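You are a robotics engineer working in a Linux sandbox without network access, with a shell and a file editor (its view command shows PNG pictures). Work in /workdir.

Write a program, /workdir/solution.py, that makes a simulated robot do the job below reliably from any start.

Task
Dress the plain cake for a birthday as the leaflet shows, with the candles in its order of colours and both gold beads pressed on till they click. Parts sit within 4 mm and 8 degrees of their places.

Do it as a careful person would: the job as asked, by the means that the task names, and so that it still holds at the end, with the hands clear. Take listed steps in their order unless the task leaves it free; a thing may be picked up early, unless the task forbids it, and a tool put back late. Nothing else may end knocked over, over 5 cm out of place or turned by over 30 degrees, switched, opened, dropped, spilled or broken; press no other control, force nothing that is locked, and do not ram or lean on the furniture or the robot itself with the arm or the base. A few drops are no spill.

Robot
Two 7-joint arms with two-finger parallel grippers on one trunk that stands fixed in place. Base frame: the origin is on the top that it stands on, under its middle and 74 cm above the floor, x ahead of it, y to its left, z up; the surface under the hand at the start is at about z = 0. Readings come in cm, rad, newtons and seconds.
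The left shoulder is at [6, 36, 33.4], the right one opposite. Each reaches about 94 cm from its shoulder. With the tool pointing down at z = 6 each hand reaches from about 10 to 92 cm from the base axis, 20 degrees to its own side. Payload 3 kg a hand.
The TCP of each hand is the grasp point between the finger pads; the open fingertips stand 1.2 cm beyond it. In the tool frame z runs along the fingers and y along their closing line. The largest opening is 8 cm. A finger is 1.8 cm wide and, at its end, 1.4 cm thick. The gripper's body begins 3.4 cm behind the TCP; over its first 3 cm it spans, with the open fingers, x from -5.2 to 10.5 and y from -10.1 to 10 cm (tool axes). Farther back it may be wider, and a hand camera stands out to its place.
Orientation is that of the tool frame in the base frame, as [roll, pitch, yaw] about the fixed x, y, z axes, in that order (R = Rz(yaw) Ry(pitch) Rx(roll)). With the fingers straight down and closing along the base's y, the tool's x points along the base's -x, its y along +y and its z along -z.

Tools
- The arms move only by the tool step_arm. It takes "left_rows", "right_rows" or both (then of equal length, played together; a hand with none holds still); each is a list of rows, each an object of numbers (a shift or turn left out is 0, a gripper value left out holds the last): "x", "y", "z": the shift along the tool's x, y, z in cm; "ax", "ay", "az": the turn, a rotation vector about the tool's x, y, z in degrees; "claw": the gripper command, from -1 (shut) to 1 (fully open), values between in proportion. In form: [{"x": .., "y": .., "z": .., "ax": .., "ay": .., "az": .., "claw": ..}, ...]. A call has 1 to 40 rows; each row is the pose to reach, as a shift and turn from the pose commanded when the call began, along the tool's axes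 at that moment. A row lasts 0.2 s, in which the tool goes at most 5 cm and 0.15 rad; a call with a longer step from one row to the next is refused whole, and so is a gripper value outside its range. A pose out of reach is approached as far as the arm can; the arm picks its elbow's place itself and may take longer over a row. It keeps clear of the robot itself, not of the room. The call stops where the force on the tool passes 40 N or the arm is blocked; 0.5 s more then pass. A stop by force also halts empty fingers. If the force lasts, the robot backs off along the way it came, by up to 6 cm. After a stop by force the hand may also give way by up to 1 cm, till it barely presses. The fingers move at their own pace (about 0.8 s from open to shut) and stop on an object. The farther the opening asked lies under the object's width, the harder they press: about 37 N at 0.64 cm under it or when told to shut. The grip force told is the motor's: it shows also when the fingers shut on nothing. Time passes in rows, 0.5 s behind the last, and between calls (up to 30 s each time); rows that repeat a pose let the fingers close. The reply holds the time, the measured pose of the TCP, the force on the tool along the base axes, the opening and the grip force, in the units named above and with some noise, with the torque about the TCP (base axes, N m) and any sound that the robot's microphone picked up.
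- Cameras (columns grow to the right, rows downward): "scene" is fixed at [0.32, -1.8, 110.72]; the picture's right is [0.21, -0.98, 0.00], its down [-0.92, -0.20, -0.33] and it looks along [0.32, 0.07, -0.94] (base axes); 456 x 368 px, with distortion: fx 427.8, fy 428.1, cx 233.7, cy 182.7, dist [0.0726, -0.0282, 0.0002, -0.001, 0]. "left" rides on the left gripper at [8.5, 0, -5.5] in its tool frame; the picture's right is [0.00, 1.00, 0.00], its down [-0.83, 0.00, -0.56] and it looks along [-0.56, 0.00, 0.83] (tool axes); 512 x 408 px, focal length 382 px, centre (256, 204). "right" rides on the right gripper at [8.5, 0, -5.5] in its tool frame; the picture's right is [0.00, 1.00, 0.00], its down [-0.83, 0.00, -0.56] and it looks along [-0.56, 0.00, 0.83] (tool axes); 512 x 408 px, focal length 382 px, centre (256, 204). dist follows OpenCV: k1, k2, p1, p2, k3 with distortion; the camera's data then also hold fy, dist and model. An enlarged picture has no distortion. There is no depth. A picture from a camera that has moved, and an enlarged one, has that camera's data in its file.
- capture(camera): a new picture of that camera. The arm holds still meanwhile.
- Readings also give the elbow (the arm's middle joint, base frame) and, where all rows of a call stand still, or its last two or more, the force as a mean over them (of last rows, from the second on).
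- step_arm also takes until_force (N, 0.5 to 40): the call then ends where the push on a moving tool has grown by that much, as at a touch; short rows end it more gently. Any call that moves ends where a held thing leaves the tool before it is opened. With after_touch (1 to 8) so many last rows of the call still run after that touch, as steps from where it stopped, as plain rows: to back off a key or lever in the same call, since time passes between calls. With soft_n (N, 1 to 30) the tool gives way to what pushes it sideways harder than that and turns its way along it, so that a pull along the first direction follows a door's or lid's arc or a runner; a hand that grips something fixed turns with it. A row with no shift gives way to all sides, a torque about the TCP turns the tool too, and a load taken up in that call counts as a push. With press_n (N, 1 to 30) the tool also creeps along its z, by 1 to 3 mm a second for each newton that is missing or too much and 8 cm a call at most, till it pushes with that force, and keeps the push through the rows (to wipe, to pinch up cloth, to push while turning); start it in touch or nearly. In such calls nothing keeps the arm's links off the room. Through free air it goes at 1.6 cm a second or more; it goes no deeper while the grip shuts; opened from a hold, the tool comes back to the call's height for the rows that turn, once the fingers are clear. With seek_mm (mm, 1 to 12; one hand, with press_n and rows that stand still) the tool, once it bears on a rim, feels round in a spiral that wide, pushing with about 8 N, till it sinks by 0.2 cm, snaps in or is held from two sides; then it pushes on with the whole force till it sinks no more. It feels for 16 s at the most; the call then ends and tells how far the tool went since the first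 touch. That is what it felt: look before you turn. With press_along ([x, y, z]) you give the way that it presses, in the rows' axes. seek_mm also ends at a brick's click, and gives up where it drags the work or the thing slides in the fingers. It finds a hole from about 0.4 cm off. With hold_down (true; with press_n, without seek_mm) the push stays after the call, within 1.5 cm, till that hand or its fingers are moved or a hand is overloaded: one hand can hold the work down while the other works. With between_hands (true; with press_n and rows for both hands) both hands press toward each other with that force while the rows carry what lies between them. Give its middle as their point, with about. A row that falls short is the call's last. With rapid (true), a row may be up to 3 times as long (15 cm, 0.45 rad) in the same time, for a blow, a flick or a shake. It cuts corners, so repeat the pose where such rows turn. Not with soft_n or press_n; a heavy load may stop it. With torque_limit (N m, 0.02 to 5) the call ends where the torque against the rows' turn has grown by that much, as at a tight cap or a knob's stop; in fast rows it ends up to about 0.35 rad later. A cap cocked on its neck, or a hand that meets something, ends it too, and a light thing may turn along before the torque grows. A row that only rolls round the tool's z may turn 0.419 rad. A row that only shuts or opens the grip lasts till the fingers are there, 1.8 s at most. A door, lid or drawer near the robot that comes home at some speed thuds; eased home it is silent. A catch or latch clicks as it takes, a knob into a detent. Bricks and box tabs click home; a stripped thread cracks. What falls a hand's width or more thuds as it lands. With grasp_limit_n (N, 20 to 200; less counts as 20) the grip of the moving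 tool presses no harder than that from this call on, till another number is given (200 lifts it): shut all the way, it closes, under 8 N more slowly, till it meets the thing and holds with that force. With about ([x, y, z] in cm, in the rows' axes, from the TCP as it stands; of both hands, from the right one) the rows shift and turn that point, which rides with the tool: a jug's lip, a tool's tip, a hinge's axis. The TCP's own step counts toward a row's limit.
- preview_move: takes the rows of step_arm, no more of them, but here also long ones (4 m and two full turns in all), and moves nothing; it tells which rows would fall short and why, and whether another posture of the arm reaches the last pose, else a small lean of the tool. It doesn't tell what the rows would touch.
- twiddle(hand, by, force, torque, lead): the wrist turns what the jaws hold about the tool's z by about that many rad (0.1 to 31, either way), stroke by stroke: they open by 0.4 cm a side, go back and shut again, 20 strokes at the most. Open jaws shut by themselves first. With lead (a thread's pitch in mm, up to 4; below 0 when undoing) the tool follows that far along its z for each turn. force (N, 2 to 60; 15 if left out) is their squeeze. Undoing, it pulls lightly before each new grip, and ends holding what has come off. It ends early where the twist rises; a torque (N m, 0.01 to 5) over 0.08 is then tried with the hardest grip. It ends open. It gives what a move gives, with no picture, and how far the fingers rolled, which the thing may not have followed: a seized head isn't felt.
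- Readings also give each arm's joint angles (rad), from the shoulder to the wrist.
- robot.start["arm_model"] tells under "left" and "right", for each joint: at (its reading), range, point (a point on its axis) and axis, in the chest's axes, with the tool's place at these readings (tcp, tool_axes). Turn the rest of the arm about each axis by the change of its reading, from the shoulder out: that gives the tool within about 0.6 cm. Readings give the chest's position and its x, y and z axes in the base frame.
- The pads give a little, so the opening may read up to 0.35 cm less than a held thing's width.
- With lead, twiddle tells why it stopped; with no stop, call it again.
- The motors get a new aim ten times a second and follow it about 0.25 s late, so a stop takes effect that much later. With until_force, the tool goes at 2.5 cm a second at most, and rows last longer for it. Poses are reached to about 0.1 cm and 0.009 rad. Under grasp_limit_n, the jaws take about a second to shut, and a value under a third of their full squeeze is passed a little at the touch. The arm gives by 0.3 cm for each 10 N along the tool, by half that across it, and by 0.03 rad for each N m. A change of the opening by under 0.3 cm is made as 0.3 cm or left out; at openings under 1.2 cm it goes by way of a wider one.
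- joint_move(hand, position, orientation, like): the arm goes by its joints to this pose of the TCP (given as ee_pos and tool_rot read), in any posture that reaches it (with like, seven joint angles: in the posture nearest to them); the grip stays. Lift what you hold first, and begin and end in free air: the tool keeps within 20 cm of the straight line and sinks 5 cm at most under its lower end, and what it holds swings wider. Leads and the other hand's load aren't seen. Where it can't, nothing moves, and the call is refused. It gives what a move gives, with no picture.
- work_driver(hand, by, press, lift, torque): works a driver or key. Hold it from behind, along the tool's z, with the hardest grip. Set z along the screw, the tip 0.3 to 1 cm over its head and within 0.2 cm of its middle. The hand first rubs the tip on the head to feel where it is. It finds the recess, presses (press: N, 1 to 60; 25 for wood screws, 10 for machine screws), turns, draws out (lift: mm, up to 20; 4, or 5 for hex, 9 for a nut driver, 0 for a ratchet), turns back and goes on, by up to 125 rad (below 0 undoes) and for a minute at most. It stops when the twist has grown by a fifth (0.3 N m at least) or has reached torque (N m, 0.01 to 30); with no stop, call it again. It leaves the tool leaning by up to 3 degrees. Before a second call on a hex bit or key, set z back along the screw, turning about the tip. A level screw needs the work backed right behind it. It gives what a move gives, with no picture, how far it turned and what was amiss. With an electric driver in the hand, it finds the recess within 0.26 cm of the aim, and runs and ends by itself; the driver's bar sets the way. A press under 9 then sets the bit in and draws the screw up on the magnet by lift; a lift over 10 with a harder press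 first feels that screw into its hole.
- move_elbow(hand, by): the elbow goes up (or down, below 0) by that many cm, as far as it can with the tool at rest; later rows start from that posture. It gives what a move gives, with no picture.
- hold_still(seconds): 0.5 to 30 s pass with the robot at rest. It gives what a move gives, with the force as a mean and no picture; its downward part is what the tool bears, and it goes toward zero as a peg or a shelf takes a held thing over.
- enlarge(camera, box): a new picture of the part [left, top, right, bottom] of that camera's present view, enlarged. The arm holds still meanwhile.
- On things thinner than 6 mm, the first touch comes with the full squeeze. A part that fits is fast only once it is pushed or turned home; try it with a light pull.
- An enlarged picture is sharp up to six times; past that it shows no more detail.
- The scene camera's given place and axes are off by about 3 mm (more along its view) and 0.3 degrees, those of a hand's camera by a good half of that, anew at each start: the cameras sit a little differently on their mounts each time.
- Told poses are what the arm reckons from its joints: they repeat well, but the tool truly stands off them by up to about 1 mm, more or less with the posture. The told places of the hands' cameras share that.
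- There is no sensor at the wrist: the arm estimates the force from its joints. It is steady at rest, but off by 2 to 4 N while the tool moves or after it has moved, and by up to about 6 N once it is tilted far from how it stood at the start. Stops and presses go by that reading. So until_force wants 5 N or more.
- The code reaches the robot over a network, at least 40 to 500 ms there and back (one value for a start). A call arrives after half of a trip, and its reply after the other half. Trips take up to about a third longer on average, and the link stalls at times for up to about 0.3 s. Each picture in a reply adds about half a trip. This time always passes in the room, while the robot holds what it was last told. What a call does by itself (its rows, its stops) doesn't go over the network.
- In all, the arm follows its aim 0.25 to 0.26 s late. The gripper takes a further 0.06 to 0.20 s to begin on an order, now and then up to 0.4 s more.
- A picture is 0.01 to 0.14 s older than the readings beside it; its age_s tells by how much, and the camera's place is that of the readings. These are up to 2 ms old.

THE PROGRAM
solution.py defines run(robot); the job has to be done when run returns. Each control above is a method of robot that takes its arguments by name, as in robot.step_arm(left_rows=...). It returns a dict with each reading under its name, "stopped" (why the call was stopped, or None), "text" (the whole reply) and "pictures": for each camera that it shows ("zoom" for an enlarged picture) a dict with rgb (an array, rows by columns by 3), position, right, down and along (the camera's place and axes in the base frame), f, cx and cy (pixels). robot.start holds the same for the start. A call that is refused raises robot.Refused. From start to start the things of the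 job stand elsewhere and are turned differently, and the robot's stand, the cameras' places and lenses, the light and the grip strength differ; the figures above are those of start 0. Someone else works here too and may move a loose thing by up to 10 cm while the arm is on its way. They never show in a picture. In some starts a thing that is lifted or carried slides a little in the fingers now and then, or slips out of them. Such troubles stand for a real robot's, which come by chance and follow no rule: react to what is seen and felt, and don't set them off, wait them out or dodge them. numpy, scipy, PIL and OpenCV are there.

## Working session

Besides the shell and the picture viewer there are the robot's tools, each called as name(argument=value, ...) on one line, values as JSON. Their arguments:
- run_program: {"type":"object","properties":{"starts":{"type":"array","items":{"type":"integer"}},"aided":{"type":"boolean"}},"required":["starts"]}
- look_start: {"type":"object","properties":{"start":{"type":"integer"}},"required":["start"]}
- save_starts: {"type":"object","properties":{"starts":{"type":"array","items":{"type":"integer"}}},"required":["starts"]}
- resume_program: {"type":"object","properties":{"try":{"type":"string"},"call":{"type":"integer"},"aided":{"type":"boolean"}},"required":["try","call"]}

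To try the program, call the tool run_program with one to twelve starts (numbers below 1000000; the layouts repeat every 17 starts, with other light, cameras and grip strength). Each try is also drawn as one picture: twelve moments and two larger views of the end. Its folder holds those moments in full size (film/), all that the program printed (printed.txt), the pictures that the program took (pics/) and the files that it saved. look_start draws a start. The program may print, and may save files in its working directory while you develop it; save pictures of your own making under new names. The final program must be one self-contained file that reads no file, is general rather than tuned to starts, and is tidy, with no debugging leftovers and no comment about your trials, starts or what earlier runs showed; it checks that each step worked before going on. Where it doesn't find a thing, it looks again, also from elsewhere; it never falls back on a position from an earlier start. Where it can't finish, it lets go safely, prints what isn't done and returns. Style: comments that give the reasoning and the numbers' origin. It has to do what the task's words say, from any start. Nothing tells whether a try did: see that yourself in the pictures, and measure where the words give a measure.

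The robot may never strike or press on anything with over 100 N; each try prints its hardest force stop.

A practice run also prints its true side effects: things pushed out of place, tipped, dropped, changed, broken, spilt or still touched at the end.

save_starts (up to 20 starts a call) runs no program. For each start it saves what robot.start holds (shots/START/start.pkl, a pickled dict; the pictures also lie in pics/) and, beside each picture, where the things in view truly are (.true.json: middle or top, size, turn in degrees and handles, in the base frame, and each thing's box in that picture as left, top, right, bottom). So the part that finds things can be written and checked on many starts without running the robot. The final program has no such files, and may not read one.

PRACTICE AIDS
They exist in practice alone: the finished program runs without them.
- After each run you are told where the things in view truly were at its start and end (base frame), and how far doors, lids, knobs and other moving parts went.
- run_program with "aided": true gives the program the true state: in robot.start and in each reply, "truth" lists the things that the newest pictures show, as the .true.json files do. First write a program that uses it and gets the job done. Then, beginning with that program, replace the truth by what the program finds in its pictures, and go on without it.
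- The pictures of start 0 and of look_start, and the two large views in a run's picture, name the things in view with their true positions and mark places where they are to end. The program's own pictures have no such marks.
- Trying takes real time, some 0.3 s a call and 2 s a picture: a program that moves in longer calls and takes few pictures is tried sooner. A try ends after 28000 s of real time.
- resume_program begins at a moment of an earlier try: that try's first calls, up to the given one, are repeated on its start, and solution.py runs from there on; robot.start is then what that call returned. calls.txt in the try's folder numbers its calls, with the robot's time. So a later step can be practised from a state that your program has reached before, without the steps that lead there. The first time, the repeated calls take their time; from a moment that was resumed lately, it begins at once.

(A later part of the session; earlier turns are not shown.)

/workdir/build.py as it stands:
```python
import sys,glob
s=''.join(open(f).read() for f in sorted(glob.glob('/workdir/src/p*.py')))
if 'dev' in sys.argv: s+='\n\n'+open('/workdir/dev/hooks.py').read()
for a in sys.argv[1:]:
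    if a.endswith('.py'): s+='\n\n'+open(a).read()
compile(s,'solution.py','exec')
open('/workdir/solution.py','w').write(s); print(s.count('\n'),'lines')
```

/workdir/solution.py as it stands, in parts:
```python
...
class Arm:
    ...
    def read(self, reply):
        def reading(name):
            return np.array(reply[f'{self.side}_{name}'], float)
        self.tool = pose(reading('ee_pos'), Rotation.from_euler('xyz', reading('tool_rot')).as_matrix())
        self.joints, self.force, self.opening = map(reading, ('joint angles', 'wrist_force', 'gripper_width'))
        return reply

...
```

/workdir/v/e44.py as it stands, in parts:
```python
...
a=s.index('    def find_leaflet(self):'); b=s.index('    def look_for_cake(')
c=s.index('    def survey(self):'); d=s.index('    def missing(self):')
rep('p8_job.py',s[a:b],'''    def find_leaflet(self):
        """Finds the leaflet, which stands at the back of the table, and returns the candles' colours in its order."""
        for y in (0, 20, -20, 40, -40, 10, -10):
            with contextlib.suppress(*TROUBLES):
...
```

```bash
cd /workdir && cat src/p1_base.py src/p5_arm.py
```

```text
"""Dresses the cake as the leaflet shows: two poles, the banner, two beads, five holders and five candles.

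The hands' cameras find each thing by fitting a model of its edges to their pictures. For each part a planner picks
an arm and a grip that leave the hand room both where the part lies and where it belongs; a part that lies awkwardly
goes by way of the other hand, or is laid down anew. The part is measured in the fingers just before it goes in and
is looked at once it sits. After every step the next one is chosen afresh, so a part that has been moved, has slid or
has been dropped is simply looked for and taken again.
"""
import contextlib
import functools
import itertools
import re
import warnings
from typing import NamedTuple

import cv2
import numpy as np
from scipy.optimize import linear_sum_assignment
from scipy.spatial.transform import Rotation

# ---------------------------------------------------------------- geometry
# Lengths are in cm, angles in rad unless written with DEG. A pose is a 4 x 4 matrix.

DEG = np.pi / 180
EX, EY, EZ = np.eye(3)
norm = np.linalg.norm


class Trouble(Exception):
    """A step did not work out; the caller looks again and tries anew."""


class Blocked(Trouble):
    """An arm could not get to, or past, a posture."""

    def __init__(self, side, joints):
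        super().__init__(f'the {side} arm cannot get there')
        self.side, self.joints = side, joints


# A picture with nothing in it to fit may also make the arithmetic fail; that too only calls for another look.
TROUBLES = (Trouble, ValueError, IndexError, cv2.error)


def unit(v):
    v = np.asarray(v, float)
    return v / (norm(v, axis=-1, keepdims=True) + 1e-12)


def turn(vector):
    return Rotation.from_rotvec(vector).as_matrix()


def turn_z(angle):
    c, s, o = np.cos(angle), np.sin(angle), np.zeros(np.shape(angle))
    return np.stack([c, -s, o, s, c, o, o, o, o + 1], -1).reshape(np.shape(angle) + (3, 3))


def turn_y(angle):
    c, s, o = np.cos(angle), np.sin(angle), np.zeros(np.shape(angle))
    return np.stack([c, o, s, o, o + 1, o, -s, o, c], -1).reshape(np.shape(angle) + (3, 3))


def pose(position=(0, 0, 0), rotation=np.eye(3)):
    position, rotation = np.asarray(position, float), np.asarray(rotation, float)
    out = np.zeros(np.broadcast_shapes(position.shape[:-1], rotation.shape[:-2]) + (4, 4))
    out[..., :3, :3], out[..., :3, 3], out[..., 3, 3] = rotation, position, 1
    return out


def inverse(T):
    back = np.swapaxes(T[..., :3, :3], -1, -2)
    return pose(-(back @ T[..., :3, 3:])[..., 0], back)


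def apply(T, points):
    """Points (n x 3, or one) moved by a pose or by a stack of poses."""
    points = np.asarray(points, float)
    if points.ndim == 1:
        return T[..., :3, :3] @ points + T[..., :3, 3]
    return points @ np.swapaxes(T[..., :3, :3], -1, -2) + T[..., None, :3, 3]


def shifted(T, by):
    out = np.array(T)
    out[..., :3, 3] += by
    return out


def angle_between(a, b):
    return np.arccos(np.clip(np.sum(unit(a) * unit(b), -1), -1, 1))


def direction(azimuth, from_up):
    return np.array([np.cos(azimuth) * np.sin(from_up), np.sin(azimuth) * np.sin(from_up), np.cos(from_up)])


def corners(low, high):
    return np.array(list(itertools.product(*zip(low, high))), float)


def along_line(a, b, step):
    """Points from a to b, at most step apart."""
    return np.linspace(a, b, int(np.ceil(norm(np.subtract(b, a)) / step)) + 1)


# ---------------------------------------------------------------- one arm

# Edges of the fully open finger on the +y side that its camera sees, in the tool frame.
FINGER_EDGES = [np.array(chain) for chain in (
    [(0.73, 5.48, 1.05), (0.73, 5.01, 1.05), (0.58, 4, 1.14), (0.26, 4, 1.16)],
    [(-0.2, 4, 1.16), (-0.52, 4.01, 1.16), (-0.72, 4, 1.05), (-0.87, 4, 0.82), (-0.89, 4, 0.5)],
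    [(-0.88, 4, 0.05), (-0.88, 4.01, -0.59)],
    [(0.87, 4.94, 0.81), (0.88, 4.94, -0.57)],
    [(0.88, 5.42, 0.78), (0.87, 5.44, -0.34)])]
FINGERS = Shape((0, 0, 0), 0.06, 0.08, chains=FINGER_EDGES + [chain * (1, -1, 1) for chain in FINGER_EDGES])


class Arm:
    """One arm with its gripper and camera."""

    def __init__(self, robot, side):
        self.robot, self.side = robot, side
        self.part = self.grip = self.held = None     # what it carries, how, and its estimate in the tool frame
        self.setbacks = 0                            # steps that have failed in this grip
        self.down = EZ                               # which way was down, in the tool frame, as the fingers shut
        self.clicks = 0                              # how many have been heard during its calls
        self.mount, self.finger_views = MOUNT, []
        self.read(robot.start)
        self.plain = self.view_of(robot.start['pictures'][side])
        self.calibrate(self.plain)

    def read(self, reply):
        def reading(name):
            return np.array(reply[f'{self.side}_{name}'], float)
        self.tool = pose(reading('ee_pos'), Rotation.from_euler('xyz', reading('tool_rot')).as_matrix())
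        self.joints, self.force, self.opening = map(reading, ('joint angles', 'wrist_force', 'gripper_width'))
        return reply

    def call(self, control, **arguments):
        try:
            reply = control(**arguments)
        except self.robot.Refused as refusal:
            raise Trouble(f'the {self.side} arm refused: {refusal}') from refusal
        self.clicks += bool(re.search(r'heard.*(snap|click)', reply['text']))
        return self.read(reply)

    def rest(self):
        return self.call(self.robot.hold_still, seconds=0.5)

    def joint_move(self, joints):
        """Returns the reply, or None if the robot refuses."""
        tool = forward(self.side, joints)[0]
        # At a pitch of 90 degrees scipy warns that roll and yaw are not unique; any such pair will do.
        with contextlib.suppress(Trouble), warnings.catch_warnings():
            warnings.simplefilter('ignore')
            return self.call(self.robot.joint_move, hand=self.side, like=joints.tolist(), position=tool[:3, 3].tolist(),
                             orientation=Rotation.from_matrix(tool[:3, :3]).as_euler('xyz').tolist())
        return None

    def swing(self, joints):
        """To these joint angles, through free air. A way that is refused as a whole is tried in halves."""
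        start, reply = self.joints, self.joint_move(joints)
        if reply is None and apart(self.side, start, joints) > 12:
            self.swing((start + joints) / 2)
            return self.swing(joints)
        # Rows may come closer to the robot itself than a move by the joints, but the arm then picks its own posture.
        reply = reply or self.glide(forward(self.side, joints)[0], guard=12)
        if 'left the tool' in (reply['stopped'] or ''):
            raise Trouble(f'the {self.side} hand has lost hold')
        if reply['stopped']:
            joints = self.joints
            self.joint_move(start)
        if reply['stopped'] or apart(self.side, self.joints, joints) > 4:
            raise Blocked(self.side, joints)

    def is_at(self, tool):
        return norm(apply(self.tool - tool, 8 * np.eye(3)), axis=1).max() < 0.8

    def glide(self, target, step=2.0, guard=None):
        """Straight to a pose, step cm a row, stopping at guard N. Returns the reply.

        The rows count from the commanded pose but are worked out from the measured one, so the arm's lag cancels.
        """
        change = inverse(self.tool) @ target
        move = np.concatenate([change[:3, 3], Rotation.from_matrix(change[:3, :3]).as_rotvec() / DEG])
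        count = int(np.clip(np.ceil(max(norm(move[:3]) / step, norm(move[3:]) / 4)), 1, 39))
        rows = [dict(zip(('x', 'y', 'z', 'ax', 'ay', 'az'), (move * min(i / count, 1)).tolist()))
                for i in range(1, count + 2)]
        limit = {'until_force': guard} if guard else {}
        return self.call(self.robot.step_arm, **{f'{self.side}_rows': rows}, **limit)

    def reach(self, target, step=2.0, guard=10):
        """The same, where nothing should be in the way."""
        reply = self.glide(target, step, guard)
        if reply['stopped'] or norm(self.tool[:3, 3] - target[:3, 3]) > 0.3:
            raise Trouble(f'the {self.side} hand fell short')

    def rise(self, height):
        self.glide(shifted(self.tool, EZ * height), 1.0)

    def withdraw(self, stance):
        """Back to free air by the planned way, from wherever on that way the hand is."""
        below = stance.tool[2, 3] + stance.rise - self.tool[2, 3]
        if below > 0:
            self.rise(below)
        self.glide(shifted(self.tool, stance.away * max(1 + min(below, 0) / (stance.away[2] + 1e-9), 0)))

    def open_to(self, opening):
        if abs(opening - self.opening) > 0.15:
            self.call(self.robot.step_arm, **{f'{self.side}_rows': [{'claw': float(opening) / 4 - 1}] * 2})

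    def shut_on(self, part, grip):
        """Shuts the fingers and tells by their opening whether they hold the part as planned."""
        self.call(self.robot.step_arm, **{f'{self.side}_rows': [{'claw': -1.0}] * 3}, grasp_limit_n=part.kind.squeeze)
        if grip.rough:
            grip = grip._replace(held=part.kind.centred(grip.held), width=max(self.opening, 0.5))
        # The pads give, so the opening may read up to 0.35 cm less than the part's width.
        if not -min(0.35, grip.width / 2) < self.opening - grip.width < 0.25:
            raise Trouble(f'the fingers did not close on the {part.kind.name} as planned')
        # The pads leave it free only to shift between them and to turn about their closing line.
        self.part, self.grip, self.setbacks, self.down = part, grip, 0, -self.tool[2, :3]
        self.held = Estimate.about(part.kind.shape, grip.held, (0.06, 0.02, 0.06),
                                   np.array([0.5, part.kind.swivel, 0.5]) * DEG, PADS)

    def slides(self):
        """Guesses at how the part may sit now: slid any way between the pads, or slid down and swivelled."""
        held, kind, swivel = self.held, self.part.kind, self.part.kind.swivel * DEG
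        moves = [(np.array([x, 0, z]), 0, 0.18 * np.eye(3)[::2])
                 for x, z in itertools.product(np.arange(-3, 3.1, 0.5), np.arange(-1, 4.1, 0.5))]
        # Down is the way that its weight pulled at the pick, or pulls now.
        downs = np.array([self.down, -self.tool[2, :3]]) * (1, 0, 1)
        moves += [(down * far, step, [0.3 * down])
                  for down, far, step in itertools.product(downs, 0.7 * np.arange(-1, 7), range(-4, 5))]
        for shift, step, doubts in moves:
            T = pose(PADS + shift, turn_y(3.3 * step * swivel)) @ shifted(held.T, -PADS)
            # A long part may slide a long way, but some of it is still between the pads.
            if np.diff(kind.between_pads(T, (0.2,)), axis=0) > self.opening / 2:
                guess = Estimate.about(held.shape, T, (0.08, 0.02, 0.08), (0.5 * DEG, 1.7 * swivel, 0.5 * DEG), PADS)
                guess.spread = np.hstack([guess.spread, np.pad(doubts, ((0, 0), (0, 3))).T])
                yield guess.loosened(0.005).favoured(-0.2 * norm(shift) - 0.05 * abs(step))

    def let_go(self, opening):
        """Opens the fingers and returns the part, placed where it was."""
        part, self.part = self.part, None
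        part.estimate = self.held.moved(self.tool)
        self.open_to(opening)
        return part

    def has_lost(self):
        return self.part is not None and self.opening < self.grip.width / 2

    def load_balls(self):
        return moved_balls(self.held.T, self.part.kind.balls) if self.part else np.zeros((0, 4))

    def body(self):
        """The arm as something in the other arm's way."""
        balls = np.vstack([forward(self.side, self.joints)[1], moved_balls(self.tool, self.load_balls())])
        return hand_world(self.tool, self.opening) + World(balls=balls)

    def screen(self):
        return Shape((0, 0, -5), 1, 1, [Block(*box) for box in hand_boxes(self.opening)[:8]]), self.tool

    def view_of(self, picture):
        axes = Rotation.from_matrix(np.column_stack([picture[k] for k in ('right', 'down', 'along')])).as_matrix()
        # The camera's told place is a steadier reading of the tool's than ee_pos.
        self.tool = pose(picture['position'], axes) @ inverse(MOUNT)
        return View(picture['rgb'], self.tool @ self.mount, picture['f'], (picture['cx'] - 0.5, picture['cy'] - 0.5),
                    [self.screen()])

    def outlook(self):
        """The camera as it stands now, for working out what it would show."""
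        return View(self.plain.rgb, self.tool @ self.mount, self.plain.f, self.plain.middle)

    def picture(self, points=None, margin=0.0):
        """A new view; enlarged round the points, with that margin in cm, where this gains detail."""
        if points is not None:
            plain = self.outlook()
            pixels, border = plain.project(points), margin * plain.pixels_per_cm(np.mean(points, 0))
            low, high = (np.clip(p, 0, plain.size) for p in (pixels.min(0) - border, pixels.max(0) + border))
            size = plain.size * max(((high - low) / plain.size).max(), 1 / 5)
            if size[0] < 0.8 * plain.size[0]:
                low = np.clip((low + high - size) / 2, 0, plain.size - size)
                box = np.round([*low, *(low + size)]).astype(int).tolist()
                return self.view_of(self.robot.enlarge(camera=self.side, box=box)['pictures']['zoom'])
        return self.view_of(self.robot.capture(camera=self.side)['pictures'][self.side])

    def calibrate(self, view):
        """Finds how the camera sits on its mount from the open fingers in this and earlier plain views."""
        if self.opening < 7.9 or len(self.finger_views) >= 4:
            return
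        own = View(view.rgb, MOUNT, view.f, view.middle)
        # The camera may sit 6 mm off its told place, more than the edges are apart, so many guesses are tried.
        guesses = [Estimate.about(FINGERS, pose((x, 0, z)), 0.15, 0.25 * DEG)
                   for x, z in itertools.product(np.linspace(-0.6, 0.6, 5), repeat=2)]
        fit = max(best_fits(guesses, own, len(guesses)), key=lambda fit: fit.support)
        # Laid on the wrong edges, the model gets a support of about a half.
        if fit.support > 0.64:
            self.finger_views.append(own)
            self.mount = inverse(Estimate.about(FINGERS, fit.T, 0.15, 0.25 * DEG).fitted(self.finger_views).T) @ MOUNT
```

```bash
cd /workdir && diff -rq src v/src042; python3 build.py && awk 'length>120' solution.py | wc -l; grep -n -i -E "truth|open\(|pickle|imwrite|\.save|trial|start [0-9]|run [0-9]|debug|TODO|earlier run|layout" solution.py; grep -n "print(" solution.py; python3 - <<'E'
import ast,re
s=open('/workdir/solution.py').read()
t=ast.parse(s)
names=[]
for n in ast.walk(t):
    if isinstance(n,(ast.FunctionDef,ast.ClassDef)): names.append(n.name)
for n in t.body:
    if isinstance(n,ast.Assign):
        for x in ast.walk(n.targets[0]):
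            if isinstance(x,ast.Name): names.append(x.id)
    if isinstance(n,(ast.Import,ast.ImportFrom)):
        names+= [a.asname or a.name for a in n.names]
print('unused:',[n for n in set(names) if len(re.findall(r'\b'+n+r'\b',s))<2])
E
cp solution.py v/final043.py
```

```text
2585 lines
0
2460:                print(f'{place.name}: {trouble}')
2575:        print('Not done: ' + ', '.join(undone) if undone else 'The cake is dressed.')
2583:        print('Stopped:', trouble)
unused: ['__add__']
```

```bash
cd /workdir && grep -n "#" solution.py | sed 's/^\([0-9]*\): */\1 /' | cut -c1-170 | head -230
```

```text
21 # ---------------------------------------------------------------- geometry
22 # Lengths are in cm, angles in rad unless written with DEG. A pose is a 4 x 4 matrix.
41 # A picture with nothing in it to fit may also make the arithmetic fail; that too only calls for another look.
107 # ---------------------------------------------------------------- edge models
108 # Things are found by laying the edges of a model over a picture and moving the model till they agree.
127 # Shrunk by two cells, so that a point on the surface does not hide itself.
140 # A face is turned to the eye where out * reach * cos(azimuth - bearing) exceeds this.
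214 self.size_doubt = size_doubt    # the share by which it may look larger or smaller than the model
245 # Brightness and two colour differences. Colour counts more, because shadows change it least.
319 self.support = 0.0      # the share of the model's visible edges that the last picture bore out
320 self.evidence = 0.0     # cm of edge borne out less cm of edge missed, over all pictures
321 self.exposed = 0.0      # cm of edge that the last picture should have shown
395 # An error in size looks like one in distance. So a shift along the line of sight is fitted too, and dropped.
404 # Neighbouring edge points err alike, so all together count as 30 independent ones.
429 # An edge is a narrow peak; shading and gleams are wide, and cancel against their values 3 pixels aside.
449 # ---------------------------------------------------------------- the robot's body
450 # The links and ranges are those of robot.start["arm_model"], written for the right arm with all joints at zero.
451 # The left arm is the same with its four rolling joints counted the other way round.
457 # Joint 4 stops short of the stretched arm, and joints 2, 3 and 5 short of postures that bring the arm near itself.
460 # Balls (x, y, z, radius) that enclose the three links, each from its first joint.
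466 # The hand as boxes in the tool frame, mirrored in y: lowest corner, highest corner, whether it moves with the
467 # finger (then y counts from the pad), and the margin kept round it, which grows with the distance from the TCP.
469 (-0.9, 0, -0.9, 0.9, 1.45, 1.2, 1, 0),          # fingertip, with the pad as its inner face
470 (-1.05, 0.75, -3.5, 1.05, 2.65, -0.6, 1, 0.1),  # finger
471 (-2.4, 0, -5, 2.4, 10.2, -3.4, 0, 0.3),         # body, in three slices
474 (-5.2, 0, -7.9, -3.1, 1.65, -4.3, 0, 0.2),      # box on its back
475 (2.4, 0, -10, 8, 1.2, -5.5, 0, 0.4),            # camera's stalk
476 (7.4, 0, -8.2, 9.4, 1.3, -4.85, 0, 0.25),       # camera, which leans, in two steps
478 (-4.6, 0, -17, 4.6, 9.5, -10.5, 0, 0.8)])       # last link
480 PADS = EZ * 0.3     # the middle of the pads, about which a held part turns
481 SNUG = 0.12         # the least room that a plan leaves the hand: poses are reached to about a millimetre
483 # The hand's camera as told (x right, y down, z ahead), and the slope of half its picture's height.
585 # The robot keeps a wrist some 25 cm, and the last link some 21 cm, off the other arm's shoulder.
598 # Far from the stops, little twisted, the elbow high and the wrist well off the shoulder.
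701 # ---------------------------------------------------------------- the things of the job
702 # All sizes are measured from the things. Each has z up and its origin under its middle, as it is to stand.
704 # Colours as (log red / green, log green / blue), which light and shade leave nearly unchanged.
726 # On both faces of the banner's web: its two long edges, and both edges of the printed frame but for the corners.
730 # How much of the height of "HAPPY BIRTHDAY" is white, in tenths, at each millimetre from left to right.
744 # The cake's y points from the arc of holders to the banner. The holders' holes run from left to right.
749 # The piped rosettes round its rim.
753 # The blue tray with the tea towel is no part of the job, but parts may lie hard by it.
759 # The leaflet's sheet, from the middle of its lower edge: A3, with the frames of eight panels, leaning back.
764 # The middles of the five candles, from left to right, in its picture of the finished cake.
770 held: np.ndarray        # the part's pose in the tool frame
771 width: np.ndarray       # the opening that the part leaves
772 opening: np.ndarray     # the opening to come and go with
774 rough: np.ndarray       # whether the part may shift as the fingers shut, so that it can only be laid down again
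799 # The best offset, and ever shallower ones for where the table or a neighbour stops the fingertips early.
844 # Gleams and blur move the outline of so small a thing by a tenth of a millimetre or so.
884 # The hand comes straight down, so the pads also pass what lies above them.
887 # The fingers best shut across the part's axis or along it. Touched slantwise by a pad's edge, it shoots out.
938 # Lying flat, it is taken by a sleeve's ends: the web would buckle if squeezed edge to edge.
948 # A pole as a bead meets it: its end stands out of the banner's sleeve, which has 0.6 mm of play round it.
955 # The squeeze has to pass the 25 N that a push fit may take on to the bead. Gripped so hard it hardly turns, and it is
956 # so round that a picture would not tell.
959 # A holder is let go early, so that the fingertips stay above the rosettes.
984 # ---------------------------------------------------------------- one arm
986 # Edges of the fully open finger on the +y side that its camera sees, in the tool frame.
1001 self.part = self.grip = self.held = None     # what it carries, how, and its estimate in the tool frame
1002 self.setbacks = 0                            # steps that have failed in this grip
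1003 self.down = EZ                               # which way was down, in the tool frame, as the fingers shut
1004 self.clicks = 0                              # how many have been heard during its calls
1031 # At a pitch of 90 degrees scipy warns that roll and yaw are not unique; any such pair will do.
1044 # Rows may come closer to the robot itself than a move by the joints, but the arm then picks its own posture.
1095 # The pads give, so the opening may read up to 0.35 cm less than the part's width.
1098 # The pads leave it free only to shift between them and to turn about their closing line.
1108 # Down is the way that its weight pulled at the pick, or pulls now.
1114 # A long part may slide a long way, but some of it is still between the pads.
1143 # The camera's told place is a steadier reading of the tool's than ee_pos.
1170 # The camera may sit 6 mm off its told place, more than the edges are apart, so many guesses are tried.
1174 # Laid on the wrong edges, the model gets a support of about a half.
1180 # ---------------------------------------------------------------- the scene
1182 # The robot's two pedestals and shoulders, and the mast between them.
1251 # On wood and on the boards alike, white shows in whichever channel the ground lacks most.
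1274 # How far a thing that is nudged over a surface may shift and turn.
1305 self.origin, self.crowded = estimate.T, True     # where it was picked up, and whether that was a tight spot
1319 # The leaflet's stand nearly touches the wall, 13 cm behind the sheet's middle.
1357 # A bead shows its tilt only to some 5 degrees, but it has few ways to rest.
1365 # Only tops that are level and surely under the point count: their edges are known to 3 mm.
1439 # The cake and its foil are full of gleams and pink, so they come last.
1466 # An upright bead shows no hole, so it has fewer edges to speak for it.
1477 # With place and heading now known closely, each rest gets another chance, as does the pose known before.
1478 # A long part's sides agree wherever it is laid along its length, so it is tried all along.
1491 # ---------------------------------------------------------------- planning
1493 # The joint angles at which an idle arm waits: the hand 41 cm high on its own side, clear of the boards and of the
1494 # other arm. The first joint turns the shoulder's bulge away from the table's middle, where the other hand may pass.
1497 AIR = 2.5       # the room that a hand needs where a move by the joints begins or ends
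1554 # Near both ends of the whole way it is enough to keep most of the room that is there.
1559 # joint_move takes no way that strays 20 cm from the straight line or sinks 5 cm under its lower end.
1583 trees = [[[end]] for end in self.ends]      # each entry is a way from that end
1623 # An overview is worth having even if something stands in its middle.
1642 rise: float             # the height of that last bit
1643 away: np.ndarray        # the shift from its top to free air
1668 # What has gone wrong before is tried again only for want of anything else.
1685 # Poses turned much the same way are likely to fail as well, so others are tried before them.
1704 # Close to a shoulder there is no room overhead and the arm cannot fold any further, so it rises outward.
1705 # By the wall or the leaflet it has to rise inward, and between a shoulder and the mast, forward.
1715 # The top is high enough also for a part that has slid a few cm down between the pads.
1737 # Holes are best seen from some 40 degrees off upright; a pole's top shows from any side.
1769 # What the last two ways cost on top of a grip; a plain placing costs about 3.
1816 # The room may narrow to a ridge, so every third step goes on the way that the last five went.
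1835 # Off the middle, the part is pushed there by one finger, so its way must be level and free.
1863 # The giver's hand is thought of as high above the table, so that only the hands are in each other's way.
1872 # The taker comes along its own z and the giver leaves along its own.
1887 # Each hand should come from its own side, so that the arms don't cross.
1911 # They keep off the table's ends, and off the shoulders, where the arms are cramped.
1917 # A long part that finds no place level all round it may still lie along a strip.
1932 # If it has to go down anyhow, it is let go as near to lying as the grip allows, so that it tips only a little.
1935 # Out of a rough grip it is put down just as it lay.
1938 # A part that has been pushed up between the pads cannot be brought quite down.
1953 # ---------------------------------------------------------------- the job
1999 # Places on the table to look down on. The first three show its middle and both sides; the rest, its fringes.
2002 ROUNDS = 14     # steps (picks, hand-overs, tries to place) that one part may take
2007 self.shunned = []       # the (side, tool pose) pairs that have been tried for the present place
2008 self.refuted = []       # the (kind, centre) pairs of finds that a closer look has not borne out
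2011 # ------------------------------------------------------------ getting about
2058 # ------------------------------------------------------------ finding things
2084 # The strokes are 4 mm wide, so a few sideways shifts are tried and the clearest reading is kept.
2111 # What stands in a rack shows best from the side.
2174 # From above, a holder has much the outline of a bead.
2188 # Till the picture tells, the arms have to keep clear of it.
2214 # A banner is looked at from its flat side, anything else from its foot's.
2225 # Glare may wash out the banner's words, which alone tell its top from its foot.
2234 # One that stands is seldom upside down, so that takes a clear reading.
2238 # ------------------------------------------------------------ handling a part
2252 # A part that is hemmed in gets a rough grip only at the second time of asking; its neighbours may go first.
2264 # From some heights a finger hides a small part; that picture then tells nothing.
2270 # Hard by a shoulder, a slightly shallower grip is better than one that the robot refuses.
2298 # Of so many guesses one always suits a little better by chance. A real slide gains a sixth of the edges.
2335 # The guard ends the way down if the part meets the table early.
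2356 # A slanting camera may have to come lower to show the place at all.
2362 # The camera looks along the banner, which hides the poles unless the hand steps aside.
2390 # One camera tells least well how far off the part is, so a second and third try allow for that either way.
2410 # The bead slides freely till it is home, and the pole then sinks a millimetre a newton. So a push that
2411 # builds up any higher means that the bead sits on the pole's end, and more would turn it in the fingers.
2414 # Pressed all the way down, it is home even if the click was not heard.
2416 # The arm is a spring: it is eased back before the fingers open.
2435 # A part that has slipped out this close to its place may well have slid into it.
2462 # The same trouble five times running will not go away; it may once other parts are out of the way.
2524 # ------------------------------------------------------------ the whole
2547 # What carries a part that is seen to sit right must sit right itself.
```

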